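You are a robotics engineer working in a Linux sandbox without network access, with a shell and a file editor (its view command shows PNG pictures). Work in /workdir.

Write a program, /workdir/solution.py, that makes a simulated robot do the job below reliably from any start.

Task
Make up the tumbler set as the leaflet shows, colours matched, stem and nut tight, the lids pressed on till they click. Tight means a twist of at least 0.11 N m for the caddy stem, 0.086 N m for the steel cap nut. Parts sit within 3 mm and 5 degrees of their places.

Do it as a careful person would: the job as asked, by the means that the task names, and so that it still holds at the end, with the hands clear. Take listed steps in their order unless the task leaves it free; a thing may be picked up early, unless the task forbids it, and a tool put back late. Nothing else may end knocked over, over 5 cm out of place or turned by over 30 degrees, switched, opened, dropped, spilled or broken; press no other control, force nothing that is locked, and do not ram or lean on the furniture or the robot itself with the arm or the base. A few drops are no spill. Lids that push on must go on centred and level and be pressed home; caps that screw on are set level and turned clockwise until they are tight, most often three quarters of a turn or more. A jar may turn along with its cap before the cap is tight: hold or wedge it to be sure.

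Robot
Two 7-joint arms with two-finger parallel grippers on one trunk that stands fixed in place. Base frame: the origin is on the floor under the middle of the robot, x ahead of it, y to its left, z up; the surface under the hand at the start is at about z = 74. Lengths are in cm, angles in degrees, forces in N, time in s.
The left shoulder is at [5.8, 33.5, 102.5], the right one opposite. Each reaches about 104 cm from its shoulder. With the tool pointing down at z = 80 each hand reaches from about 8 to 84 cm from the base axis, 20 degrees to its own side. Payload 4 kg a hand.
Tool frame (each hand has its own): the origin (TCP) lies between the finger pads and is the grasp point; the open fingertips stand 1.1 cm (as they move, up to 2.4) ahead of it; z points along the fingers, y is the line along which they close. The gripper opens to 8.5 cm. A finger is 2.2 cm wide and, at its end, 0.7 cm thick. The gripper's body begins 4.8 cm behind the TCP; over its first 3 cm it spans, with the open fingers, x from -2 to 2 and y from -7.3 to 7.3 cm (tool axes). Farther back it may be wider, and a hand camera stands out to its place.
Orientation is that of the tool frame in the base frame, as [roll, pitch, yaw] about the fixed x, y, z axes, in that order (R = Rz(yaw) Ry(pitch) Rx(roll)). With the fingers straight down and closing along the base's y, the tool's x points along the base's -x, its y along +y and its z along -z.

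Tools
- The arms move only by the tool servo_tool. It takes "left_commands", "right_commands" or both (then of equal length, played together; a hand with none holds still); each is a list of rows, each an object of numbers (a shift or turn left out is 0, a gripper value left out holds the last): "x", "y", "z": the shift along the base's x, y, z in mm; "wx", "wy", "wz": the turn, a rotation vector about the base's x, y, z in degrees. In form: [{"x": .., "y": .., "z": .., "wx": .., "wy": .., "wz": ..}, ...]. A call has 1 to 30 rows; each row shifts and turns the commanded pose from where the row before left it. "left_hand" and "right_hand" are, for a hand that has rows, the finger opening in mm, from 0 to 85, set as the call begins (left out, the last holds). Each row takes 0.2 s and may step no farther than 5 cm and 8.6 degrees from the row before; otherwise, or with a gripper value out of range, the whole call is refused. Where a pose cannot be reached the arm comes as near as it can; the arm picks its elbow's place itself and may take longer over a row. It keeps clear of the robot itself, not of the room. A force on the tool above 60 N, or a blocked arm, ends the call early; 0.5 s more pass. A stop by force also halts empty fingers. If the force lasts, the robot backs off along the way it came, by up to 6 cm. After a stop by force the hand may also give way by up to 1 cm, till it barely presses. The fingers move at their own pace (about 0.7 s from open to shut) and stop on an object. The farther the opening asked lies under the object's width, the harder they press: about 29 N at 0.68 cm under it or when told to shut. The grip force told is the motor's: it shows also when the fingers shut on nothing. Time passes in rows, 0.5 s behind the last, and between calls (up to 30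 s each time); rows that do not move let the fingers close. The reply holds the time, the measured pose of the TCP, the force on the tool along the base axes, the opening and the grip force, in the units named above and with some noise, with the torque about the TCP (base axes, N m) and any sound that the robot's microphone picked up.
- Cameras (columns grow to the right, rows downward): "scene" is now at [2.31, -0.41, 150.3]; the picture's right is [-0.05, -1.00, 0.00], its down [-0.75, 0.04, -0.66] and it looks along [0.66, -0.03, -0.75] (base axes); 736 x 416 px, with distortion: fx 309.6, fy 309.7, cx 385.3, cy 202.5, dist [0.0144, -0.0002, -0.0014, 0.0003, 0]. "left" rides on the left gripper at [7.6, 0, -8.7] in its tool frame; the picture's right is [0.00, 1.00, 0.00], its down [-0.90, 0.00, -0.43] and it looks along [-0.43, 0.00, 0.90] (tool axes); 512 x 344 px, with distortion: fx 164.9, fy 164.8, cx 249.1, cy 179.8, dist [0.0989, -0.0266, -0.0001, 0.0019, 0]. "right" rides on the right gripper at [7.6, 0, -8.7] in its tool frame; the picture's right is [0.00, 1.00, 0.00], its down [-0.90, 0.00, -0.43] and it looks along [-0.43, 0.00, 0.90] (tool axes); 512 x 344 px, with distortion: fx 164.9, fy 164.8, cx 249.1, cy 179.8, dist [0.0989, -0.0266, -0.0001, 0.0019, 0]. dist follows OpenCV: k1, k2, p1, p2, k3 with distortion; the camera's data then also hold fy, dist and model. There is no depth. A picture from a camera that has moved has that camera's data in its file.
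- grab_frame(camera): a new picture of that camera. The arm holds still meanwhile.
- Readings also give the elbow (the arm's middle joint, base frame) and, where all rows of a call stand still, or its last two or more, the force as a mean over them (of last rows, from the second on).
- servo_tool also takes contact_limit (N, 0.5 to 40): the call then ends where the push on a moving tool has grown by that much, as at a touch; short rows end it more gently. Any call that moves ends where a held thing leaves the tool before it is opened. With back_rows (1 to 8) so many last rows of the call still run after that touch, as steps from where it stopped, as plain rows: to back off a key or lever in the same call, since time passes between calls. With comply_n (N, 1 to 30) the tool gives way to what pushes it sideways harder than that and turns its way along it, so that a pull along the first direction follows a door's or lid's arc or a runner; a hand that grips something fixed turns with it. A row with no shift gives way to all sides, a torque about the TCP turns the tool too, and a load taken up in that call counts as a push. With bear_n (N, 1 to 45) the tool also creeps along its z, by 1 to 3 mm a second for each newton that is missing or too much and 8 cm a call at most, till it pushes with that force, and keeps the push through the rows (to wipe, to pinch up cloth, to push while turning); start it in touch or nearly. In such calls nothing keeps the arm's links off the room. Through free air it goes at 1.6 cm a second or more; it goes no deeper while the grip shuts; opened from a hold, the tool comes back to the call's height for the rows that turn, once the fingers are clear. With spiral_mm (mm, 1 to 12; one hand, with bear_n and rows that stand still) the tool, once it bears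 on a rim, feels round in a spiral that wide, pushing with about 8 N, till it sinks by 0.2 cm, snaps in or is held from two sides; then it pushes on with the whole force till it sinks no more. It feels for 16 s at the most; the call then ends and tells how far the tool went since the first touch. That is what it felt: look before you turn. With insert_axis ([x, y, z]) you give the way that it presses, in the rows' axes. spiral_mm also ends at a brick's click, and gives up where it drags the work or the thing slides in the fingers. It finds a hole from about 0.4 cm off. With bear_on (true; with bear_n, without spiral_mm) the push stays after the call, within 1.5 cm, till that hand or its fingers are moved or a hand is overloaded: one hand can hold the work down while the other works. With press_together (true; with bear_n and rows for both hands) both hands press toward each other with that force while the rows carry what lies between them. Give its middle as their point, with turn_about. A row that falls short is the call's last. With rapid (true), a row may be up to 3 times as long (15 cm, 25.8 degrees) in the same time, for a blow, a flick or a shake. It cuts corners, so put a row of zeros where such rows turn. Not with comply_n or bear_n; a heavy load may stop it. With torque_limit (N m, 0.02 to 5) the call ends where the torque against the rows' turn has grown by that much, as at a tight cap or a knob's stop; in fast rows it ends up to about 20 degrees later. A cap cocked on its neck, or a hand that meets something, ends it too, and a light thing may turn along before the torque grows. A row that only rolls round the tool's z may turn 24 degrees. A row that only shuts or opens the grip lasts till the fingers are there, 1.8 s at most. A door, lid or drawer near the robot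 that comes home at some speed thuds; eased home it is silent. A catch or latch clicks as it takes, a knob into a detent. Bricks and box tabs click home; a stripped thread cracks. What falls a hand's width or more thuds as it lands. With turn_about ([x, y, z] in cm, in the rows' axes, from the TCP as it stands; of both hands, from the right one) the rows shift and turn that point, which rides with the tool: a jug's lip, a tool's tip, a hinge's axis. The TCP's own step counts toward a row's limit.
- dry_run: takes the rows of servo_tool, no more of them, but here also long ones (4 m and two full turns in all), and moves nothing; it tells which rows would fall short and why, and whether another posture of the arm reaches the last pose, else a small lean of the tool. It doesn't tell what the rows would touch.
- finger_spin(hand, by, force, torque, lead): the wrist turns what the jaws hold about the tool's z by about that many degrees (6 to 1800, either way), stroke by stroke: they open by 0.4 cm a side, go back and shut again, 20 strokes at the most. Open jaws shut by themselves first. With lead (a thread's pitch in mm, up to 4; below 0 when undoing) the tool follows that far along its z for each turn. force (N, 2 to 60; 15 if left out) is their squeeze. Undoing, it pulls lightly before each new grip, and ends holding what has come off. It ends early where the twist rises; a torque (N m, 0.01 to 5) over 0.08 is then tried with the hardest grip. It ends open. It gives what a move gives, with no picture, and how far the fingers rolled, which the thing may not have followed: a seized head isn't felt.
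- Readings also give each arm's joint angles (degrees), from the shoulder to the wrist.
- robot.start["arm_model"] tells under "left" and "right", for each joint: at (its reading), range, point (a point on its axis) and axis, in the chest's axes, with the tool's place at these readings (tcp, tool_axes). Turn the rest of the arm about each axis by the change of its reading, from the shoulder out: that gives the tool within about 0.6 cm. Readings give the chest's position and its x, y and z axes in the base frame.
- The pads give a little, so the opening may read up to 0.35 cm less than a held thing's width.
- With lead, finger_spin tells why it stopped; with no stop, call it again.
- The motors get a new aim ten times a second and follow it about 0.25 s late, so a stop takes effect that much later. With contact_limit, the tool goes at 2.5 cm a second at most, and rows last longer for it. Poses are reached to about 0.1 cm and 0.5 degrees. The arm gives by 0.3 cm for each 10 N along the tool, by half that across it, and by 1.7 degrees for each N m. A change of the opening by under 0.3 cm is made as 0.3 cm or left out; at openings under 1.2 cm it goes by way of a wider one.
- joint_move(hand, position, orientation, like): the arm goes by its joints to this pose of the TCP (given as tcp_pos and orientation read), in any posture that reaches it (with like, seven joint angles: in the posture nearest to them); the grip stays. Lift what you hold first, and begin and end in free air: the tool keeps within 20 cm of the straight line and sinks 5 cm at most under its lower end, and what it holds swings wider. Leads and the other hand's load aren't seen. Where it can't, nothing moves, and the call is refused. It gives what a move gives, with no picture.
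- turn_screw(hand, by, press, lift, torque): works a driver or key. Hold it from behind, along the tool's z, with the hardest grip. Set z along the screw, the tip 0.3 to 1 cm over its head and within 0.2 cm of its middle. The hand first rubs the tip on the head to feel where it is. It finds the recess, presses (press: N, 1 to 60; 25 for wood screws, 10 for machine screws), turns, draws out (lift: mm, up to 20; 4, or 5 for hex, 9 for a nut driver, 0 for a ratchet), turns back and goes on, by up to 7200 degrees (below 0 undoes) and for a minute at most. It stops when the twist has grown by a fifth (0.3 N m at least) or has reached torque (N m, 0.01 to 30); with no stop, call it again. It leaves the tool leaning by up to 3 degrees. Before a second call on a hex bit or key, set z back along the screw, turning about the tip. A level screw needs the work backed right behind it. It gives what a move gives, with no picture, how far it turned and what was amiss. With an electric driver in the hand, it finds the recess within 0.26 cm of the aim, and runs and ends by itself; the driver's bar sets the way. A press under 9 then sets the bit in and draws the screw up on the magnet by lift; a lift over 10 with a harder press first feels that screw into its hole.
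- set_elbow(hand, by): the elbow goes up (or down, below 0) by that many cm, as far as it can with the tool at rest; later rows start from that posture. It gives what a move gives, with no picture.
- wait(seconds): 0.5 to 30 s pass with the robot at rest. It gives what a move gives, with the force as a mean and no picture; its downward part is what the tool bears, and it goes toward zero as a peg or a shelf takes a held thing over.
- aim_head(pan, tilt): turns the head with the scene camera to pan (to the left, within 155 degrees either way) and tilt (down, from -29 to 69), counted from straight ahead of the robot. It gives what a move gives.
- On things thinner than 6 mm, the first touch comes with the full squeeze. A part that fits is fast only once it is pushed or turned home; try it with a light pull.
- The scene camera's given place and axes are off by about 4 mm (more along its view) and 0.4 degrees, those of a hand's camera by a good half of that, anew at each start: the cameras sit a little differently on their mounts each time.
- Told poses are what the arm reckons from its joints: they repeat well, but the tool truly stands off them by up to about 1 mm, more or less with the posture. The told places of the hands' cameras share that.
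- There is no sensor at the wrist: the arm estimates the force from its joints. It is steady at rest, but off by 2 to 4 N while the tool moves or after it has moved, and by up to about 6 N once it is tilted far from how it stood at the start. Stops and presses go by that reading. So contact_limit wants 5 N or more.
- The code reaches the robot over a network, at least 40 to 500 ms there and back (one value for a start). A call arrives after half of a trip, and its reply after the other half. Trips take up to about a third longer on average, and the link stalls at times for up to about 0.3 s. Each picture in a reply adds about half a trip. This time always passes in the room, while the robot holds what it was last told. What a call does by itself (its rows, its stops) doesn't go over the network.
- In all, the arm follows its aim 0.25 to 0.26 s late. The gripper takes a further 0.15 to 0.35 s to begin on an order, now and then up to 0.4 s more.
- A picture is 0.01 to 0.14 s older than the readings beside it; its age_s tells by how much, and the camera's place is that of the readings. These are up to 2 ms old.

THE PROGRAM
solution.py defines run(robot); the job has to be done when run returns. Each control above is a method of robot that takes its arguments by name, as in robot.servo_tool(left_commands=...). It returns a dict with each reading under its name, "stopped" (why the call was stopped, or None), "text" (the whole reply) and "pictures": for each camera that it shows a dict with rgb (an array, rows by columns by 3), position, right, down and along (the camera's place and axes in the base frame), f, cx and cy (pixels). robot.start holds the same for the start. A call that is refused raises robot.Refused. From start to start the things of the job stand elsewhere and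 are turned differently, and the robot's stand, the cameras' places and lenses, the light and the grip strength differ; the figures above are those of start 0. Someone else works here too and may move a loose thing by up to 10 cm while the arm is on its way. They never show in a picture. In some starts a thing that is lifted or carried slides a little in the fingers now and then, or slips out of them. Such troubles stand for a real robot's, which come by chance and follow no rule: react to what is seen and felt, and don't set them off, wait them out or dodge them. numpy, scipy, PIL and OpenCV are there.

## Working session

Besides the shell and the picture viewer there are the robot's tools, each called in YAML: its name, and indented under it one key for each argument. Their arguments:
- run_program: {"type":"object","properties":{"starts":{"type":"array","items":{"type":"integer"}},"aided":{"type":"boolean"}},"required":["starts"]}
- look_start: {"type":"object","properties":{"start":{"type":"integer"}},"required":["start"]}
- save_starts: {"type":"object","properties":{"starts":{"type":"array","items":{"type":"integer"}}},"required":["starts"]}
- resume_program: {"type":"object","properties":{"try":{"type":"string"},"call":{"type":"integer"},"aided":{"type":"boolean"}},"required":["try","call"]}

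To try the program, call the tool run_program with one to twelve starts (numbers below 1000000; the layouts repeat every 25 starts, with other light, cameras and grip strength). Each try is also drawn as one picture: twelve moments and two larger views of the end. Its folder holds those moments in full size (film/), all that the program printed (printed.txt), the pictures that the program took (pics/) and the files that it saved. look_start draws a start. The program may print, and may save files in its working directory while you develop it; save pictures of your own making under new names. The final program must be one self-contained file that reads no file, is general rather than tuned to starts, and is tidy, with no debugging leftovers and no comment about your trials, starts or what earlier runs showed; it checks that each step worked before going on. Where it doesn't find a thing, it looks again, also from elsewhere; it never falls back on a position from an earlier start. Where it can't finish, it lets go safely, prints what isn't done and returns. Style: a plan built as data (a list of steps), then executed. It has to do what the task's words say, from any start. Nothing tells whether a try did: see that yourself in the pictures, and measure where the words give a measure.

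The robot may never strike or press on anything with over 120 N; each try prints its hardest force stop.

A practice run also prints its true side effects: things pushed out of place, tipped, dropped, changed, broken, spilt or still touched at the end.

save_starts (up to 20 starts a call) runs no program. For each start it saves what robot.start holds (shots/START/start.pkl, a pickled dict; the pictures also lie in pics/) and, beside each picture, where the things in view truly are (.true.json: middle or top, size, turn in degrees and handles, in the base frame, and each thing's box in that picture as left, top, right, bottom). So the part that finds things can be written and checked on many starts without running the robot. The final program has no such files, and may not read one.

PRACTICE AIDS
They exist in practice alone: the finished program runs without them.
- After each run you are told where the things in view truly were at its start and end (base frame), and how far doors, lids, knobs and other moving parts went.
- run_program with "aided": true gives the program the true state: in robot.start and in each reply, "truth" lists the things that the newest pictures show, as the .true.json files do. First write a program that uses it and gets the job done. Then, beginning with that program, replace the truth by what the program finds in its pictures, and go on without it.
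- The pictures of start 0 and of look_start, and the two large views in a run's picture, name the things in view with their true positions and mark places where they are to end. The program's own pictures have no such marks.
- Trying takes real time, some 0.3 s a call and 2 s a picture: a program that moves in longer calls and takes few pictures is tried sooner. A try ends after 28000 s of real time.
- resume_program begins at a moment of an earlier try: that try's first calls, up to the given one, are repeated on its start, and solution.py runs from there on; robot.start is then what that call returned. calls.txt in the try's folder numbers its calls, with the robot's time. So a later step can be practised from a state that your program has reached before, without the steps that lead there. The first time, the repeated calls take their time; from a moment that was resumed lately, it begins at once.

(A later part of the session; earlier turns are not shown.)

run_program:
  starts: [102,104,106,108,113,121,123,124,125,135,141,144]

```text
start 102: the program ran to its end; ended at 1627 s after 874 calls; force stops 0; side effects: none; picture: runs/074_start102/film.png
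truly, at the start (base frame, cm): tumbler caddy middle [67.6, -5.0, 75.6], turned -90.0 degrees; teal silicone boot middle [60.9, 28.5, 75.9], turned -90.0 degrees; teal tumbler middle [68.4, 20.5, 79.3], turned -90.0 degrees; steel straw middle [73.5, -21.4, 81.7], turned -92.0 degrees; orange silicone boot middle [53.4, 28.5, 75.9], turned -90.0 degrees; orange tumbler middle [76.1, 20.5, 79.3], turned -90.0 degrees; steel straw middle [73.3, -26.6, 81.7], turned -92.0 degrees; green silicone boot middle [60.9, 17.5, 75.9], turned -90.0 degrees; green tumbler middle [52.8, 20.1, 79.3], turned 9.0 degrees; steel straw middle [73.1, -31.7, 81.7], turned -92.0 degrees; purple silicone boot middle [52.8, 12.6, 75.9], turned 91.0 degrees; purple tumbler middle [76.0, 34.6, 79.3], turned -159.0 degrees; steel straw middle [72.9, -36.9, 81.7], turned -92.0 degrees; round caddy grip middle [61.1, -36.0, 75.5], turned -128.0 degrees; teal tumbler lid middle [53.6, -34.1, 75.4], turned -13.0 degrees; orange tumbler lid middle [66.2, -21.6, 75.4], turned -107.0 degrees
truly, at the end (base frame, cm): tumbler caddy middle [58.0, -5.1, 75.6], turned -90.0 degrees; teal silicone boot middle [53.6, -0.7, 76.5], turned -124.0 degrees; teal tumbler middle [53.6, -0.6, 80.3], turned -120.0 degrees; steel straw middle [62.5, -0.6, 83.2], turned -103.0 degrees; orange silicone boot middle [53.7, -9.5, 76.5], turned 107.0 degrees; orange tumbler middle [53.6, -9.4, 80.3], turned -92.0 degrees; steel straw middle [62.4, -9.6, 83.2], turned -62.0 degrees; green silicone boot middle [62.4, -9.5, 76.5], turned -96.0 degrees; green tumbler middle [62.4, -9.5, 80.3], turned 1.0 degrees; steel straw middle [53.6, -9.4, 83.2], turned -46.0 degrees; purple silicone boot middle [62.4, -0.6,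 76.5], turned -168.0 degrees; purple tumbler middle [62.5, -0.6, 80.3], turned 150.0 degrees; steel straw middle [53.5, -0.6, 83.2], turned -33.0 degrees; round caddy grip middle [57.9, -5.1, 92.0], turned -103.0 degrees; teal tumbler lid middle [53.6, -0.6, 85.3], turned -1.0 degrees; orange tumbler lid middle [53.6, -9.4, 85.3], turned -50.0 degrees
The tumbler set is made up.

start 104: the program ran to its end; ended at 2058 s after 934 calls; force stops 0; side effects: none; picture: runs/074_start104/film.png
truly, at the start (base frame, cm): tumbler caddy middle [67.6, 0.0, 75.6], turned -90.0 degrees; teal silicone boot middle [66.7, 38.4, 75.9], turned 71.0 degrees; teal tumbler middle [68.4, 25.5, 79.3], turned -90.0 degrees; steel straw middle [74.1, -17.6, 81.7], turned -94.0 degrees; orange silicone boot middle [53.4, 33.5, 75.9], turned -90.0 degrees; orange tumbler middle [76.1, 25.5, 79.3], turned -90.0 degrees; steel straw middle [73.7, -22.8, 81.7], turned -94.0 degrees; green silicone boot middle [60.9, 22.5, 75.9], turned -90.0 degrees; green tumbler middle [55.1, 40.6, 79.3], turned 6.0 degrees; steel straw middle [73.4, -28.0, 81.7], turned -94.0 degrees; purple silicone boot middle [53.5, 24.8, 75.9], turned 165.0 degrees; purple tumbler middle [74.9, 34.6, 79.3], turned 20.0 degrees; steel straw middle [73.0, -33.1, 81.7], turned -94.0 degrees; round caddy grip middle [57.5, -38.8, 75.5], turned 134.0 degrees; teal tumbler lid middle [65.7, -30.0, 75.4], turned 153.0 degrees; orange tumbler lid middle [61.0, -18.1, 75.4], turned -94.0 degrees
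truly, at the end (base frame, cm): tumbler caddy middle [58.0, -0.3, 75.6], turned -90.0 degrees; teal silicone boot middle [53.6, 4.1, 76.5], turned 2.0 degrees; teal tumbler middle [53.6, 4.2, 80.3], turned -119.0 degrees; steel straw middle [62.4, 4.1, 83.2], turned -142.0 degrees; orange silicone boot middle [53.6, -4.7, 76.5], turned -102.0 degrees; orange tumbler middle [53.6, -4.6, 80.3], turned -107.0 degrees; steel straw middle [62.5, -4.8, 83.2], turned -51.0 degrees; green silicone boot middle [62.4, -4.8, 76.5], turned -77.0 degrees; green tumbler middle [62.4, -4.8, 80.3], turned -28.0 degrees; steel straw middle [53.5, -4.7, 83.2], turned -48.0 degrees; purple silicone boot middle [62.4, 4.0, 76.5], turned -120.0 degrees; purple tumbler middle [62.4, 4.1, 80.3], turned -16.0 degrees; steel straw middle [53.5, 4.2, 83.2], turned -44.0 degrees; round caddy grip middle [58.0, -0.3, 92.0], turned -101.0 degrees; teal tumbler lid middle [53.6, 4.2, 85.3], turned 178.0 degrees; orange tumbler lid middle [53.6, -4.6, 85.3], turned -24.0 degrees
The tumbler set is made up.

start 106: the program ran to its end; ended at 1832 s after 1006 calls; force stops 0; side effects: none; picture: runs/074_start106/film.png
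truly, at the start (base frame, cm): tumbler caddy middle [66.1, -2.2, 75.6], turned -96.0 degrees; teal silicone boot middle [54.8, 39.7, 75.9], turned 55.0 degrees; teal tumbler middle [68.4, 25.5, 79.3], turned -90.0 degrees; steel straw middle [75.0, -19.5, 81.7], turned -89.0 degrees; orange silicone boot middle [53.4, 33.5, 75.9], turned -90.0 degrees; orange tumbler middle [74.8, 25.7, 79.3], turned -7.0 degrees; steel straw middle [75.1, -24.7, 81.7], turned -89.0 degrees; green silicone boot middle [60.9, 22.5, 75.9], turned -90.0 degrees; green tumbler middle [68.4, 36.5, 79.3], turned -90.0 degrees; steel straw middle [75.2, -29.9, 81.7], turned -89.0 degrees; purple silicone boot middle [53.4, 22.5, 75.9], turned -90.0 degrees; purple tumbler middle [76.1, 36.5, 79.3], turned -90.0 degrees; steel straw middle [75.3, -35.1, 81.7], turned -89.0 degrees; round caddy grip middle [62.8, -39.2, 75.5], turned -89.0 degrees; teal tumbler lid middle [69.3, -26.1, 75.4], turned -71.0 degrees; orange tumbler lid middle [68.5, -18.5, 75.4], turned 88.0 degrees
truly, at the end (base frame, cm): tumbler caddy middle [57.9, -2.1, 75.6], turned -97.0 degrees; teal silicone boot middle [54.1, 2.9, 76.5], turned -20.0 degrees; teal tumbler middle [54.1, 2.9, 80.3], turned -121.0 degrees; steel straw middle [62.8, 1.8, 83.2], turned -26.0 degrees; orange silicone boot middle [53.1, -6.0, 76.5], turned 108.0 degrees; orange tumbler middle [53.1, -5.9, 80.3], turned -3.0 degrees; steel straw middle [61.9, -7.1, 83.2], turned -68.0 degrees; green silicone boot middle [61.8, -7.0, 76.5], turned -82.0 degrees; green tumbler middle [61.9, -7.0, 80.3], turned 146.0 degrees; steel straw middle [53.1, -5.9, 83.2], turned 157.0 degrees; purple silicone boot middle [62.8, 1.8, 76.5], turned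 -70.0 degrees; purple tumbler middle [62.8, 1.8, 80.3], turned 126.0 degrees; steel straw middle [54.0, 2.9, 83.2], turned -45.0 degrees; round caddy grip middle [57.9, -2.2, 92.0], turned -75.0 degrees; teal tumbler lid middle [54.1, 2.9, 85.3], turned -59.0 degrees; orange tumbler lid middle [53.1, -5.9, 85.3], turned 114.0 degrees
set the cap nut on: the nut slipped out of the fingers
put the far right boot in: the green boot slipped out of the fingers
put the near right straw in: the straw slipped out of the fingers
The tumbler set is made up.

start 108: the program ran to its end; ended at 1546 s after 890 calls; force stops 0; side effects: none; picture: runs/074_start108/film.png
truly, at the start (base frame, cm): tumbler caddy middle [64.1, -6.8, 75.6], turned -103.0 degrees; teal silicone boot middle [60.8, 33.7, 75.9], turned -54.0 degrees; teal tumbler middle [68.4, 20.5, 79.3], turned -90.0 degrees; steel straw middle [75.1, -23.0, 81.7], turned -90.0 degrees; orange silicone boot middle [55.8, 24.5, 75.9], turned -157.0 degrees; orange tumbler middle [82.2, 20.6, 78.7], turned 140.0 degrees; steel straw middle [75.1, -28.2, 81.7], turned -90.0 degrees; green silicone boot middle [60.9, 17.5, 75.9], turned -90.0 degrees; green tumbler middle [68.8, 33.3, 79.3], turned -94.0 degrees; steel straw middle [75.1, -33.4, 81.7], turned -90.0 degrees; purple silicone boot middle [53.4, 17.5, 75.9], turned -90.0 degrees; purple tumbler middle [76.1, 31.5, 79.3], turned -90.0 degrees; steel straw middle [75.1, -38.6, 81.7], turned -90.0 degrees; round caddy grip middle [61.1, -33.4, 75.5], turned 11.0 degrees; teal tumbler lid middle [68.2, -33.5, 75.4], turned -17.0 degrees; orange tumbler lid middle [71.0, -24.7, 75.4], turned 89.0 degrees
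truly, at the end (base frame, cm): tumbler caddy middle [58.2, -5.9, 75.6], turned -108.0 degrees; teal silicone boot middle [55.5, -0.3, 76.5], turned -108.0 degrees; teal tumbler middle [55.5, -0.3, 80.3], turned -118.0 degrees; steel straw middle [63.9, -3.2, 83.2], turned -36.0 degrees; orange silicone boot middle [52.6, -8.7, 76.5], turned -145.0 degrees; orange tumbler middle [52.6, -8.7, 80.3], turned 147.0 degrees; steel straw middle [61.1, -11.5, 83.2], turned -55.0 degrees; green silicone boot middle [61.1, -11.5, 76.5], turned -90.0 degrees; green tumbler middle [61.1, -11.5, 80.3], turned -144.0 degrees; steel straw middle [52.5, -8.7, 83.2], turned -43.0 degrees; purple silicone boot middle [63.8, -3.2, 76.5], turned -66.0 degrees; purple tumbler middle [63.9, -3.2, 80.3], turned -156.0 degrees; steel straw middle [55.4, -0.3, 83.2], turned -61.0 degrees; round caddy grip middle [58.2, -5.9, 92.0], turned 21.0 degrees; teal tumbler lid middle [55.5, -0.3, 85.3], turned -22.0 degrees; orange tumbler lid middle [52.6, -8.7, 85.3], turned 121.0 degrees
The tumbler set is made up.

start 113: the program ran to its end; ended at 2269 s after 1048 calls; force stops 0; side effects: none; picture: runs/074_start113/film.png
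truly, at the start (base frame, cm): tumbler caddy middle [67.6, 0.0, 75.6], turned -90.0 degrees; teal silicone boot middle [60.9, 33.5, 75.9], turned -90.0 degrees; teal tumbler middle [68.4, 25.5, 79.3], turned -90.0 degrees; steel straw middle [76.2, -16.8, 81.7], turned -96.0 degrees; orange silicone boot middle [52.4, 32.2, 75.9], turned -85.0 degrees; orange tumbler middle [76.1, 25.5, 79.3], turned -90.0 degrees; steel straw middle [75.7, -22.0, 81.7], turned -96.0 degrees; green silicone boot middle [60.9, 22.5, 75.9], turned -90.0 degrees; green tumbler middle [68.4, 36.5, 79.3], turned -90.0 degrees; steel straw middle [75.2, -27.2, 81.7], turned -96.0 degrees; purple silicone boot middle [53.4, 22.5, 75.9], turned -90.0 degrees; purple tumbler middle [74.9, 38.2, 79.3], turned -52.0 degrees; steel straw middle [74.7, -32.3, 81.7], turned -96.0 degrees; round caddy grip middle [60.6, -30.8, 75.5], turned -43.0 degrees; teal tumbler lid middle [69.3, -23.7, 75.4], turned 143.0 degrees; orange tumbler lid middle [68.8, -15.2, 75.4], turned 135.0 degrees
truly, at the end (base frame, cm): tumbler caddy middle [58.1, 0.0, 75.6], turned -90.0 degrees; teal silicone boot middle [53.8, 4.5, 76.5], turned -122.0 degrees; teal tumbler middle [53.8, 4.5, 80.3], turned -123.0 degrees; steel straw middle [62.6, 4.4, 83.2], turned -177.0 degrees; orange silicone boot middle [53.7, -4.3, 76.5], turned -45.0 degrees; orange tumbler middle [53.7, -4.3, 80.3], turned -91.0 degrees; steel straw middle [62.6, -4.4, 83.2], turned -58.0 degrees; green silicone boot middle [62.6, -4.4, 76.5], turned -79.0 degrees; green tumbler middle [62.6, -4.4, 80.3], turned -121.0 degrees; steel straw middle [53.8, -4.3, 83.2], turned -35.0 degrees; purple silicone boot middle [62.5, 4.3, 76.5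], turned -72.0 degrees; purple tumbler middle [62.6, 4.3, 80.3], turned 141.0 degrees; steel straw middle [53.8, 4.6, 83.2], turned -46.0 degrees; round caddy grip middle [58.1, 0.0, 92.0], turned -24.0 degrees; teal tumbler lid middle [53.8, 4.5, 85.3], turned 178.0 degrees; orange tumbler lid middle [53.7, -4.3, 85.3], turned 162.0 degrees
put the far left tumbler in: the purple tumbler is not in its seat
put the near right straw in: the straw slipped out of the fingers
The tumbler set is made up.

start 121: the program ran to its end; ended at 1651 s after 875 calls; force stops 0; side effects: none; picture: runs/074_start121/film.png
truly, at the start (base frame, cm): tumbler caddy middle [67.6, 5.0, 75.6], turned -90.0 degrees; teal silicone boot middle [61.7, 40.7, 75.9], turned -162.0 degrees; teal tumbler middle [68.4, 30.5, 79.3], turned -90.0 degrees; steel straw middle [76.0, -11.9, 81.7], turned -95.0 degrees; orange silicone boot middle [52.1, 34.4, 75.9], turned 92.0 degrees; orange tumbler middle [76.1, 30.5, 79.3], turned -90.0 degrees; steel straw middle [75.5, -17.1, 81.7], turned -95.0 degrees; green silicone boot middle [60.9, 27.5, 75.9], turned -90.0 degrees; green tumbler middle [53.4, 45.1, 79.3], turned -24.0 degrees; steel straw middle [75.1, -22.3, 81.7], turned -95.0 degrees; purple silicone boot middle [53.3, 25.9, 75.9], turned 133.0 degrees; purple tumbler middle [74.9, 42.7, 79.3], turned -31.0 degrees; steel straw middle [74.6, -27.5, 81.7], turned -95.0 degrees; round caddy grip middle [64.5, -41.1, 74.9], turned -41.0 degrees; teal tumbler lid middle [65.0, -31.8, 75.4], turned 104.0 degrees; orange tumbler lid middle [62.9, -12.3, 75.4], turned -95.0 degrees
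truly, at the end (base frame, cm): tumbler caddy middle [58.1, 5.3, 75.6], turned -94.0 degrees; teal silicone boot middle [54.0, 10.0, 76.5], turned 102.0 degrees; teal tumbler middle [54.0, 10.1, 80.3], turned -125.0 degrees; steel straw middle [62.8, 9.5, 83.2], turned -170.0 degrees; orange silicone boot middle [53.4, 1.3, 76.5], turned 129.0 degrees; orange tumbler middle [53.4, 1.3, 80.3], turned -114.0 degrees; steel straw middle [62.2, 0.7, 83.2], turned -79.0 degrees; green silicone boot middle [62.2, 0.6, 76.5], turned -75.0 degrees; green tumbler middle [62.2, 0.6, 80.3], turned -28.0 degrees; steel straw middle [53.4, 1.3, 83.2], turned -46.0 degrees; purple silicone boot middle [62.9, 9.4, 76.5], turned 131.0 degrees; purple tumbler middle [62.8, 9.4, 80.3], turned -94.0 degrees; steel straw middle [53.9, 10.1, 83.2], turned -47.0 degrees; round caddy grip middle [58.1, 5.3, 92.0], turned -57.0 degrees; teal tumbler lid middle [54.0, 10.1, 85.3], turned 132.0 degrees; orange tumbler lid middle [53.4, 1.3, 85.3], turned -91.0 degrees
The tumbler set is made up.

start 123: the program ran to its end; ended at 1798 s after 935 calls; force stops 0; side effects: none; picture: runs/074_start123/film.png
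truly, at the start (base frame, cm): tumbler caddy middle [64.4, -1.7, 75.6], turned -102.0 degrees; teal silicone boot middle [53.7, 40.5, 75.9], turned 12.0 degrees; teal tumbler middle [68.4, 25.5, 79.3], turned -90.0 degrees; steel straw middle [73.4, -17.3, 81.7], turned -87.0 degrees; orange silicone boot middle [59.0, 32.0, 75.9], turned -158.0 degrees; orange tumbler middle [76.1, 25.5, 79.3], turned -90.0 degrees; steel straw middle [73.7, -22.5, 81.7], turned -87.0 degrees; green silicone boot middle [60.9, 22.5, 75.9], turned -90.0 degrees; green tumbler middle [67.4, 38.4, 79.3], turned -97.0 degrees; steel straw middle [74.0, -27.7, 81.7], turned -87.0 degrees; purple silicone boot middle [53.4, 22.5, 75.9], turned -90.0 degrees; purple tumbler middle [73.9, 40.3, 79.3], turned -7.0 degrees; steel straw middle [74.3, -32.9, 81.7], turned -87.0 degrees; round caddy grip middle [67.6, -25.3, 75.5], turned 13.0 degrees; teal tumbler lid middle [66.9, -38.7, 75.4], turned -5.0 degrees; orange tumbler lid middle [67.1, -16.8, 75.4], turned -103.0 degrees
truly, at the end (base frame, cm): tumbler caddy middle [58.0, -1.6, 75.6], turned -103.0 degrees; teal silicone boot middle [54.6, 3.7, 76.5], turned -123.0 degrees; teal tumbler middle [54.6, 3.7, 80.3], turned -125.0 degrees; steel straw middle [63.2, 1.7, 83.2], turned -26.0 degrees; orange silicone boot middle [52.7, -4.9, 76.5], turned -179.0 degrees; orange tumbler middle [52.7, -4.9, 80.3], turned -136.0 degrees; steel straw middle [61.4, -6.9, 83.2], turned -61.0 degrees; green silicone boot middle [61.4, -6.9, 76.5], turned -89.0 degrees; green tumbler middle [61.4, -6.9, 80.3], turned 111.0 degrees; steel straw middle [52.6, -4.9, 83.2], turned -38.0 degrees; purple silicone boot middle [63.2, 1.7, 76.5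], turned -72.0 degrees; purple tumbler middle [63.3, 1.7, 80.3], turned -160.0 degrees; steel straw middle [54.5, 3.7, 83.2], turned -36.0 degrees; round caddy grip middle [57.9, -1.6, 92.0], turned -10.0 degrees; teal tumbler lid middle [54.6, 3.7, 85.3], turned 47.0 degrees; orange tumbler lid middle [52.7, -4.9, 85.3], turned -75.0 degrees
The tumbler set is made up.

start 124: the program ran to its end; ended at 2061 s after 1011 calls; force stops 0; side effects: none; picture: runs/074_start124/film.png
truly, at the start (base frame, cm): tumbler caddy middle [66.4, -1.3, 75.6], turned -85.0 degrees; teal silicone boot middle [60.1, 31.0, 75.9], turned 160.0 degrees; teal tumbler middle [68.4, 25.5, 79.3], turned -90.0 degrees; steel straw middle [76.0, -16.6, 81.7], turned -90.0 degrees; orange silicone boot middle [52.5, 37.1, 75.9], turned 101.0 degrees; orange tumbler middle [82.5, 25.6, 78.7], turned 33.0 degrees; steel straw middle [76.0, -21.8, 81.7], turned -90.0 degrees; green silicone boot middle [60.9, 22.5, 75.9], turned -90.0 degrees; green tumbler middle [68.4, 36.5, 79.3], turned -90.0 degrees; steel straw middle [76.0, -27.0, 81.7], turned -90.0 degrees; purple silicone boot middle [53.4, 22.5, 75.9], turned -90.0 degrees; purple tumbler middle [74.8, 33.0, 79.3], turned -179.0 degrees; steel straw middle [75.9, -32.2, 81.7], turned -90.0 degrees; round caddy grip middle [70.1, -30.1, 75.5], turned 116.0 degrees; teal tumbler lid middle [60.9, -35.7, 75.4], turned 53.0 degrees; orange tumbler lid middle [70.3, -16.3, 75.4], turned -6.0 degrees
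truly, at the end (base frame, cm): tumbler caddy middle [58.5, -1.1, 75.6], turned -85.0 degrees; teal silicone boot middle [53.8, 3.0, 76.5], turned 130.0 degrees; teal tumbler middle [53.8, 3.0, 80.3], turned -126.0 degrees; steel straw middle [62.6, 3.6, 83.2], turned -141.0 degrees; orange silicone boot middle [54.4, -5.8, 76.5], turned 141.0 degrees; orange tumbler middle [54.4, -5.8, 80.3], turned 41.0 degrees; steel straw middle [63.4, -5.1, 83.2], turned -59.0 degrees; green silicone boot middle [63.3, -5.1, 76.5], turned -67.0 degrees; green tumbler middle [63.4, -5.1, 80.3], turned 46.0 degrees; steel straw middle [54.3, -5.8, 83.2], turned -49.0 degrees; purple silicone boot middle [62.5, 3.6, 76.5], turned -79.0 degrees; purple tumbler middle [62.6, 3.6, 80.3], turned 125.0 degrees; steel straw middle [53.8, 3.0, 83.2], turned 16.0 degrees; round caddy grip middle [58.5, -1.1, 92.0], turned 135.0 degrees; teal tumbler lid middle [53.8, 3.0, 85.3], turned 75.0 degrees; orange tumbler lid middle [54.4, -5.8, 85.3], turned 23.0 degrees
put the near left straw in: the straw slipped out of the fingers
The tumbler set is made up.

start 125: the program ran to its end; ended at 1647 s after 905 calls; force stops 0; side effects: none; picture: runs/074_start125/film.png
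truly, at the start (base frame, cm): tumbler caddy middle [67.6, 5.0, 75.6], turned -90.0 degrees; teal silicone boot middle [63.1, 39.1, 75.9], turned -176.0 degrees; teal tumbler middle [68.4, 30.5, 79.3], turned -90.0 degrees; steel straw middle [75.7, -10.1, 81.7], turned -91.0 degrees; orange silicone boot middle [54.1, 40.9, 75.9], turned -92.0 degrees; orange tumbler middle [83.3, 30.9, 78.7], turned 76.0 degrees; steel straw middle [75.5, -15.3, 81.7], turned -91.0 degrees; green silicone boot middle [60.9, 27.5, 75.9], turned -90.0 degrees; green tumbler middle [69.7, 41.8, 79.3], turned 96.0 degrees; steel straw middle [75.4, -20.5, 81.7], turned -91.0 degrees; purple silicone boot middle [53.4, 27.5, 75.9], turned -90.0 degrees; purple tumbler middle [75.7, 34.3, 79.3], turned 117.0 degrees; steel straw middle [75.3, -25.7, 81.7], turned -91.0 degrees; round caddy grip middle [60.5, -21.1, 75.5], turned 66.0 degrees; teal tumbler lid middle [54.0, -30.5, 75.4], turned 95.0 degrees; orange tumbler lid middle [66.1, -10.3, 75.4], turned 28.0 degrees
truly, at the end (base frame, cm): tumbler caddy middle [58.0, 5.0, 75.6], turned -90.0 degrees; teal silicone boot middle [53.6, 9.5, 76.5], turned 142.0 degrees; teal tumbler middle [53.5, 9.5, 80.3], turned -128.0 degrees; steel straw middle [62.5, 9.5, 83.2], turned -143.0 degrees; orange silicone boot middle [53.5, 0.6, 76.5], turned -122.0 degrees; orange tumbler middle [53.5, 0.6, 80.3], turned 38.0 degrees; steel straw middle [62.5, 0.6, 83.2], turned -57.0 degrees; green silicone boot middle [62.5, 0.6, 76.5], turned -84.0 degrees; green tumbler middle [62.5, 0.6, 80.3], turned 70.0 degrees; steel straw middle [53.4, 0.6, 83.2], turned -42.0 degrees; purple silicone boot middle [62.5, 9.4, 76.5], turned -93.0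 degrees; purple tumbler middle [62.5, 9.4, 80.3], turned -85.0 degrees; steel straw middle [53.5, 9.5, 83.2], turned -45.0 degrees; round caddy grip middle [58.0, 5.0, 92.0], turned 42.0 degrees; teal tumbler lid middle [53.5, 9.5, 85.3], turned 175.0 degrees; orange tumbler lid middle [53.5, 0.6, 85.3], turned -65.0 degrees
The tumbler set is made up.

start 135: the program ran to its end; ended at 1616 s after 885 calls; force stops 0; side effects: none; picture: runs/074_start135/film.png
truly, at the start (base frame, cm): tumbler caddy middle [66.1, -1.2, 75.6], turned -93.0 degrees; teal silicone boot middle [61.3, 40.4, 75.9], turned -36.0 degrees; teal tumbler middle [68.4, 25.5, 79.3], turned -90.0 degrees; steel straw middle [75.1, -18.0, 81.7], turned -90.0 degrees; orange silicone boot middle [52.1, 33.6, 75.9], turned -19.0 degrees; orange tumbler middle [83.5, 25.7, 78.7], turned -106.0 degrees; steel straw middle [75.1, -23.2, 81.7], turned -90.0 degrees; green silicone boot middle [60.9, 22.5, 75.9], turned -90.0 degrees; green tumbler middle [59.7, 31.9, 79.3], turned -167.0 degrees; steel straw middle [75.1, -28.4, 81.7], turned -90.0 degrees; purple silicone boot middle [53.4, 22.5, 75.9], turned -90.0 degrees; purple tumbler middle [69.5, 40.0, 79.3], turned -56.0 degrees; steel straw middle [75.1, -33.6, 81.7], turned -90.0 degrees; round caddy grip middle [58.3, -26.2, 75.5], turned -177.0 degrees; teal tumbler lid middle [68.8, -19.9, 75.4], turned -34.0 degrees; orange tumbler lid middle [61.2, -19.5, 75.4], turned 114.0 degrees
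truly, at the end (base frame, cm): tumbler caddy middle [58.0, -1.0, 75.6], turned -94.0 degrees; teal silicone boot middle [53.9, 3.7, 76.5], turned -65.0 degrees; teal tumbler middle [53.9, 3.8, 80.3], turned -122.0 degrees; steel straw middle [62.8, 3.2, 83.2], turned -141.0 degrees; orange silicone boot middle [53.3, -5.1, 76.5], turned 22.0 degrees; orange tumbler middle [53.3, -5.0, 80.3], turned -92.0 degrees; steel straw middle [62.2, -5.6, 83.2], turned -52.0 degrees; green silicone boot middle [62.1, -5.6, 76.5], turned -78.0 degrees; green tumbler middle [62.2, -5.6, 80.3], turned -166.0 degrees; steel straw middle [53.3, -5.1, 83.2], turned -38.0 degrees; purple silicone boot middle [62.7, 3.1, 76.5], turned -3.0 degrees; purple tumbler middle [62.8, 3.2, 80.3], turned -94.0 degrees; steel straw middle [53.8, 3.8, 83.2], turned -52.0 degrees; round caddy grip middle [58.0, -0.9, 92.0], turned 105.0 degrees; teal tumbler lid middle [53.9, 3.8, 85.3], turned -12.0 degrees; orange tumbler lid middle [53.3, -5.0, 85.3], turned -177.0 degrees
The tumbler set is made up.

start 141: the program ran to its end; ended at 3181 s after 1456 calls; force stops 0; side effects: none; picture: runs/074_start141/film.png
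truly, at the start (base frame, cm): tumbler caddy middle [67.6, -5.0, 75.6], turned -90.0 degrees; teal silicone boot middle [61.6, 35.0, 75.9], turned -86.0 degrees; teal tumbler middle [68.4, 20.5, 79.3], turned -90.0 degrees; steel straw middle [76.5, -22.4, 81.7], turned -93.0 degrees; orange silicone boot middle [53.5, 34.7, 75.9], turned 78.0 degrees; orange tumbler middle [76.1, 20.5, 79.3], turned -90.0 degrees; steel straw middle [76.2, -27.6, 81.7], turned -93.0 degrees; green silicone boot middle [60.9, 17.5, 75.9], turned -90.0 degrees; green tumbler middle [54.4, 26.4, 79.3], turned -57.0 degrees; steel straw middle [75.9, -32.8, 81.7], turned -93.0 degrees; purple silicone boot middle [53.3, 13.1, 75.9], turned 49.0 degrees; purple tumbler middle [74.4, 30.1, 79.3], turned -104.0 degrees; steel straw middle [75.6, -38.0, 81.7], turned -93.0 degrees; round caddy grip middle [70.1, -50.8, 74.9], turned -180.0 degrees; teal tumbler lid middle [60.5, -35.9, 75.4], turned 174.0 degrees; orange tumbler lid middle [64.5, -22.8, 75.4], turned -162.0 degrees
truly, at the end (base frame, cm): tumbler caddy middle [58.0, -5.1, 75.6], turned -90.0 degrees; teal silicone boot middle [53.6, -0.6, 76.5], turned 152.0 degrees; teal tumbler middle [53.6, -0.6, 80.3], turned -119.0 degrees; steel straw middle [62.4, -0.7, 83.2], turned -137.0 degrees; orange silicone boot middle [53.6, -9.5, 76.5], turned 102.0 degrees; orange tumbler middle [53.6, -9.4, 80.3], turned -105.0 degrees; steel straw middle [64.1, -17.4, 74.5], turned -97.0 degrees; green silicone boot middle [62.5, -9.5, 76.5], turned -77.0 degrees; green tumbler middle [62.6, -9.5, 80.3], turned 35.0 degrees; steel straw middle [78.9, -34.3, 81.7], turned -98.0 degrees; purple silicone boot middle [62.4, -0.7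, 76.5], turned 45.0 degrees; purple tumbler middle [62.4, -0.6, 80.3], turned -153.0 degrees; steel straw middle [78.1, -39.4, 81.7], turned -98.0 degrees; round caddy grip middle [58.0, -5.1, 92.0], turned -129.0 degrees; teal tumbler lid middle [53.6, -0.6, 85.3], turned -165.0 degrees; orange tumbler lid middle [53.6, -9.4, 85.3], turned -35.0 degrees
put the far right straw in: the straw slipped out of the fingers
put the far right straw in: the jaws missed the straw
put the far right straw in: the straw is not to be found
put the far right straw in: the jaws missed the straw
put the far right straw in: the jaws missed the straw
put the far right straw in: the jaws missed the straw
Not done: put the far right straw in; put the near right straw in; put the near left straw in

start 144: the program ran to its end; ended at 1731 s after 968 calls; force stops 0; side effects: none; picture: runs/074_start144/film.png
truly, at the start (base frame, cm): tumbler caddy middle [64.5, -0.2, 75.6], turned -90.0 degrees; teal silicone boot middle [76.2, 34.6, 75.9], turned 127.0 degrees; teal tumbler middle [68.4, 25.5, 79.3], turned -90.0 degrees; steel straw middle [75.1, -18.0, 81.7], turned -90.0 degrees; orange silicone boot middle [60.6, 40.0, 75.9], turned -83.0 degrees; orange tumbler middle [76.1, 25.5, 79.3], turned -90.0 degrees; steel straw middle [75.1, -23.2, 81.7], turned -90.0 degrees; green silicone boot middle [60.9, 22.5, 75.9], turned -90.0 degrees; green tumbler middle [61.9, 33.2, 79.3], turned 174.0 degrees; steel straw middle [75.1, -28.4, 81.7], turned -90.0 degrees; purple silicone boot middle [52.2, 19.3, 75.9], turned 139.0 degrees; purple tumbler middle [54.3, 29.5, 79.3], turned 100.0 degrees; steel straw middle [75.1, -33.6, 81.7], turned -90.0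 degrees; round caddy grip middle [65.7, -46.0, 74.9], turned 17.0 degrees; teal tumbler lid middle [68.3, -33.4, 75.4], turned 21.0 degrees; orange tumbler lid middle [63.7, -17.8, 75.4], turned -119.0 degrees
truly, at the end (base frame, cm): tumbler caddy middle [58.1, -0.1, 75.6], turned -91.0 degrees; teal silicone boot middle [53.8, 4.4, 76.5], turned 85.0 degrees; teal tumbler middle [53.8, 4.5, 80.3], turned -122.0 degrees; steel straw middle [62.7, 4.3, 83.2], turned -141.0 degrees; orange silicone boot middle [53.7, -4.4, 76.5], turned 80.0 degrees; orange tumbler middle [53.7, -4.4, 80.3], turned -102.0 degrees; steel straw middle [62.4, -4.5, 83.2], turned -61.0 degrees; green silicone boot middle [62.4, -4.6, 76.5], turned -34.0 degrees; green tumbler middle [62.4, -4.6, 80.3], turned 173.0 degrees; steel straw middle [53.7, -4.4, 83.2], turned -40.0 degrees; purple silicone boot middle [62.6, 4.2, 76.5], turned -113.0 degrees; purple tumbler middle [62.7, 4.2, 80.3], turned 86.0 degrees; steel straw middle [53.8, 4.4, 83.2], turned -40.0 degrees; round caddy grip middle [58.1, -0.1, 92.0], turned 50.0 degrees; teal tumbler lid middle [53.8, 4.5, 85.3], turned 19.0 degrees; orange tumbler lid middle [53.7, -4.4, 85.3], turned -139.0 degrees
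put the far left boot in: the purple boot is not in its seat
The tumbler set is made up.
```

```bash
cd /workdir && cat dev/endm.py && cmp solution.py dev/solution_074.py && echo same && wc solution.py && ls runs | tail -15 && ls src dev
```

```text
import cv2, numpy as np, glob, json, re, os
cad={101:(58,-.8),103:(57.9,-.8),105:(57.8,-1.8),107:(58.2,-11.7),109:(58,-1),112:(57.9,-.6),115:(58,2.3),116:(58,-4.9),120:(57.9,-6.6),122:(57.6,-5.2),139:(58.3,-10),142:(57.8,-8.5)}
tiles=[]
for s,(x,y) in cad.items():
    fs=sorted(glob.glob(f'runs/073_start{s}/pics/*.json'), key=lambda f:int(os.path.basename(f).split('_')[0]))
    for f in reversed(fs):
        if 'scene' in f or 'true' in f: continue
        j=json.load(open(f)); c=np.array([x,y,87.0])-np.array(j['position'])
        z=c@np.array(j['along'])
        if z<8 or np.linalg.norm(c)>32: continue
        u=j['cx']+j['f']*(c@np.array(j['right']))/z; v=j['cy']+j['f']*(c@np.array(j['down']))/z
        if 90<u<420 and 50<v<280: break
    im=cv2.imread(f.replace('.json','.png')); im=cv2.copyMakeBorder(im,100,100,100,100,cv2.BORDER_CONSTANT)
    u,v=int(u)+100,int(v)+100
    t=cv2.resize(im[v-80:v+100,u-100:u+100],None,fx=2,fy=2,interpolation=cv2.INTER_CUBIC)
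    cv2.putText(t,f'{s} {os.path.basename(f)[:-5]} / {os.path.basename(fs[-1])[:4]}',(5,18),0,0.55,(0,255,255),2); tiles.append(t)
cv2.imwrite('/tmp/end_hand.png',np.vstack([np.hstack(tiles[i:i+4]) for i in (0,4,8)]))
tiles=[]
for s,(x,y) in cad.items():
    f=sorted(glob.glob(f'runs/073_start{s}/film/11_*'))[0]; im=cv2.imread(f)
    j=json.load(open(sorted(glob.glob(f'runs/073_start{s}/pics/*scene.json'), key=lambda f:int(os.path.basename(f).split('_')[0]))[-1]))
    c=np.array([x,y,84.0])-np.array(j['position']); z=c@np.array(j['along']); k=im.shape[1]/736
    u=int(k*(j['cx']+j['f']*(c@np.array(j['right']))/z)); v=int(k*(j['cy']+j['f']*(c@np.array(j['down']))/z)); h=int(50*k)
    t=cv2.resize(im[v-h:v+h,u-h:u+h],(360,360),interpolation=cv2.INTER_CUBIC); cv2.putText(t,str(s),(5,18),0,0.6,(0,255,255),2); tiles.append(t)
cv2.imwrite('/tmp/end_scene.png',np.vstack([np.hstack(tiles[i:i+4]) for i in (0,4,8)]))
same
  2928  18064 151033 solution.py
073_start122
073_start139
073_start142
074_start102
074_start104
074_start106
074_start108
074_start113
074_start121
074_start123
074_start124
074_start125
074_start135
074_start141
074_start144
dev:
apart.pkl
base0.py
bench_straw.sh
br2.sh
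brief.sh
build.sh
cam.py
ck.py
e1.py
e10.py
e11.py
e12.py
e13.py
e14.py
e15.py
e16.py
e17.py
e18.py
e19.py
e2.py
e20.py
e21.py
e22.py
e23.py
e24.py
e3.py
e4.py
e5.py
e6.py
e7.py
e8.py
e9.py
e_blind.py
e_cast.py
e_drop.py
e_drop2.py
e_first.py
e_flip.py
e_giveup.py
e_nut.py
e_slid.py
e_slip.py
e_slip2.py
e_tonut.py
e_well.py
ed.py
endm.py
ex.py
fake.py
kin.py
lg.sh
lib.py
lint.py
m.png
m2.png
m_right2.npy
meas.py
mm.py
mont.py
plan_all.sh
pm.py
show.py
sol_034.py
solution_049.py
solution_073.py
solution_074.py
solution_final.py
solution_final_067.py
src_034
src_035
src_036
src_038
src_039
src_040
src_043
src_044
src_046
src_047
src_049
src_049pre
src_052
src_058
src_060
src_063
src_067
src_069
src_073
src_v1
st.sh
straw_fits.pkl
straw_new.py
t_116.py
t_aims.py
t_any.py
t_apart.py
t_apart_data.py
t_bal.py
t_cal.py
t_cal2.py
t_cal3.py
t_cal4.py
t_cams.py
t_case.py
t_chart.py
t_ends.py
t_ends2.py
t_ends3.py
t_fallen.py
t_identify.py
t_load.py
t_load2.py
t_load3.py
t_load4.py
t_nut.py
t_nut_data.py
t_plan.py
t_postures.py
t_rest.py
t_route.py
t_scene.py
t_seat.py
t_shape.py
t_sight.py
t_slips.py
t_stem.py
t_straw.py
t_straw_data.py
t_straw_one.py
t_straw_show.py
t_straw_take.py
t_study.py
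t_study2.py
t_survey.py
t_well.py
tail_exp.py
tail_run.py
truths.py
truths.txt

src:
10_head.py
20_vision.py
30_arm.py
40_room.py
50_bench.py
60_job.py
70_plan.py
```

```bash
cd /workdir && cat runs/074_start141/printed.txt; ls runs/074_start141 runs/074_start141/pics | tail -60; tail -80 runs/074_start141/calls.txt | cut -c1-200
```

```text
put the far right straw in: the straw slipped out of the fingers
put the far right straw in: the jaws missed the straw
put the far right straw in: the straw is not to be found
put the far right straw in: the jaws missed the straw
put the far right straw in: the jaws missed the straw
put the far right straw in: the jaws missed the straw
Not done: put the far right straw in; put the near right straw in; put the near left straw in
835_right.json
835_right.png
841_right.json
841_right.png
845_right.json
845_right.png
857_left.json
857_left.png
864_left.json
864_left.png
869_left.json
869_left.png
879_left.json
879_left.png
888_right.json
888_right.png
893_right.json
893_right.png
900_right.json
900_right.png
904_right.json
904_right.png
907_right.json
907_right.png
911_right.json
911_right.png
915_right.json
915_right.png
918_right.json
918_right.png
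922_right.json
922_right.png
935_right.json
935_right.png
938_right.json
938_right.png
941_right.json
941_right.png
945_right.json
945_right.png
950_right.json
950_right.png
953_right.json
953_right.png
957_right.json
957_right.png
969_right.json
969_right.png
973_right.json
973_right.png
976_right.json
976_right.png
979_right.json
979_right.png
983_right.json
983_right.png
986_right.json
986_right.png
990_right.json
990_right.png
1377 2981.3 s servo_tool
1378 2981.5 s grab_frame
1379 2994.0 s servo_tool
1380 2996.9 s servo_tool
1381 2998.1 s set_elbow
1382 2999.6 s servo_tool
1383 2999.8 s grab_frame
1384 3005.2 s servo_tool
1385 3006.7 s servo_tool
1386 3006.8 s grab_frame
1387 3012.0 s servo_tool
1388 3013.7 s set_elbow
1389 3015.1 s servo_tool
1390 3015.3 s grab_frame
1391 3029.3 s servo_tool
1392 3031.6 s servo_tool
1393 3033.0 s servo_tool
1394 3033.2 s grab_frame
1395 3035.0 s servo_tool
1396 3037.2 s servo_tool
1397 3038.7 s servo_tool
1398 3040.2 s servo_tool
1399 3041.7 s servo_tool
1400 3042.9 s servo_tool
1401 3044.4 s servo_tool
1402 3046.0 s servo_tool
1403 3047.5 s servo_tool
1404 3053.3 s servo_tool
1405 3054.7 s set_elbow
1406 3056.2 s servo_tool
1407 3056.4 s grab_frame
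1408 3058.9 s servo_tool
1409 3060.4 s servo_tool
1410 3062.3 s servo_tool
1411 3062.5 s grab_frame
1412 3066.6 s servo_tool
1413 3068.1 s servo_tool
1414 3068.2 s grab_frame
1415 3073.3 s servo_tool
1416 3075.1 s set_elbow
1417 3076.6 s servo_tool
1418 3076.8 s grab_frame
1419 3089.6 s servo_tool
1420 3090.9 s servo_tool
1421 3092.5 s set_elbow
1422 3094.0 s servo_tool
1423 3094.2 s grab_frame
1424 3098.3 s servo_tool
1425 3099.8 s servo_tool
1426 3100.0 s grab_frame
1427 3104.5 s servo_tool
1428 3106.4 s set_elbow
1429 3107.9 s servo_tool
1430 3108.1 s grab_frame
1431 3121.2 s servo_tool
1432 3122.4 s servo_tool
1433 3124.1 s set_elbow
1434 3125.6 s servo_tool
1435 3125.8 s grab_frame
1436 3131.2 s servo_tool
1437 3132.7 s servo_tool
1438 3132.9 s grab_frame
1439 3137.8 s servo_tool
1440 3139.2 s servo_tool
1441 3139.4 s grab_frame
1442 3153.3 s servo_tool
1443 3159.7 s servo_tool
1444 3161.2 s servo_tool
1445 3161.4 s grab_frame
1446 3163.2 s servo_tool
1447 3165.3 s servo_tool
1448 3166.8 s servo_tool
1449 3168.3 s servo_tool
1450 3169.8 s servo_tool
1451 3171.1 s servo_tool
1452 3172.5 s servo_tool
1453 3174.2 s servo_tool
1454 3175.6 s servo_tool
1455 3179.9 s servo_tool
1456 3181.4 s set_elbow
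```

```bash
cd /workdir && sed -i 's/073_start/074_start/g; s/^cad=.*/cad={102:(58,-5.1),104:(58,-.3),106:(57.9,-2.1),108:(58.2,-5.9),113:(58.1,0),121:(58.1,5.3),123:(58,-1.6),124:(58.5,-1.1),125:(58,5),135:(58,-1),141:(58,-5.1),144:(58.1,-.1)}/' dev/endm.py && python dev/endm.py && ls runs/074_start141
```

```text
calls.txt
film
film.png
pics
printed.txt
solution.py
```

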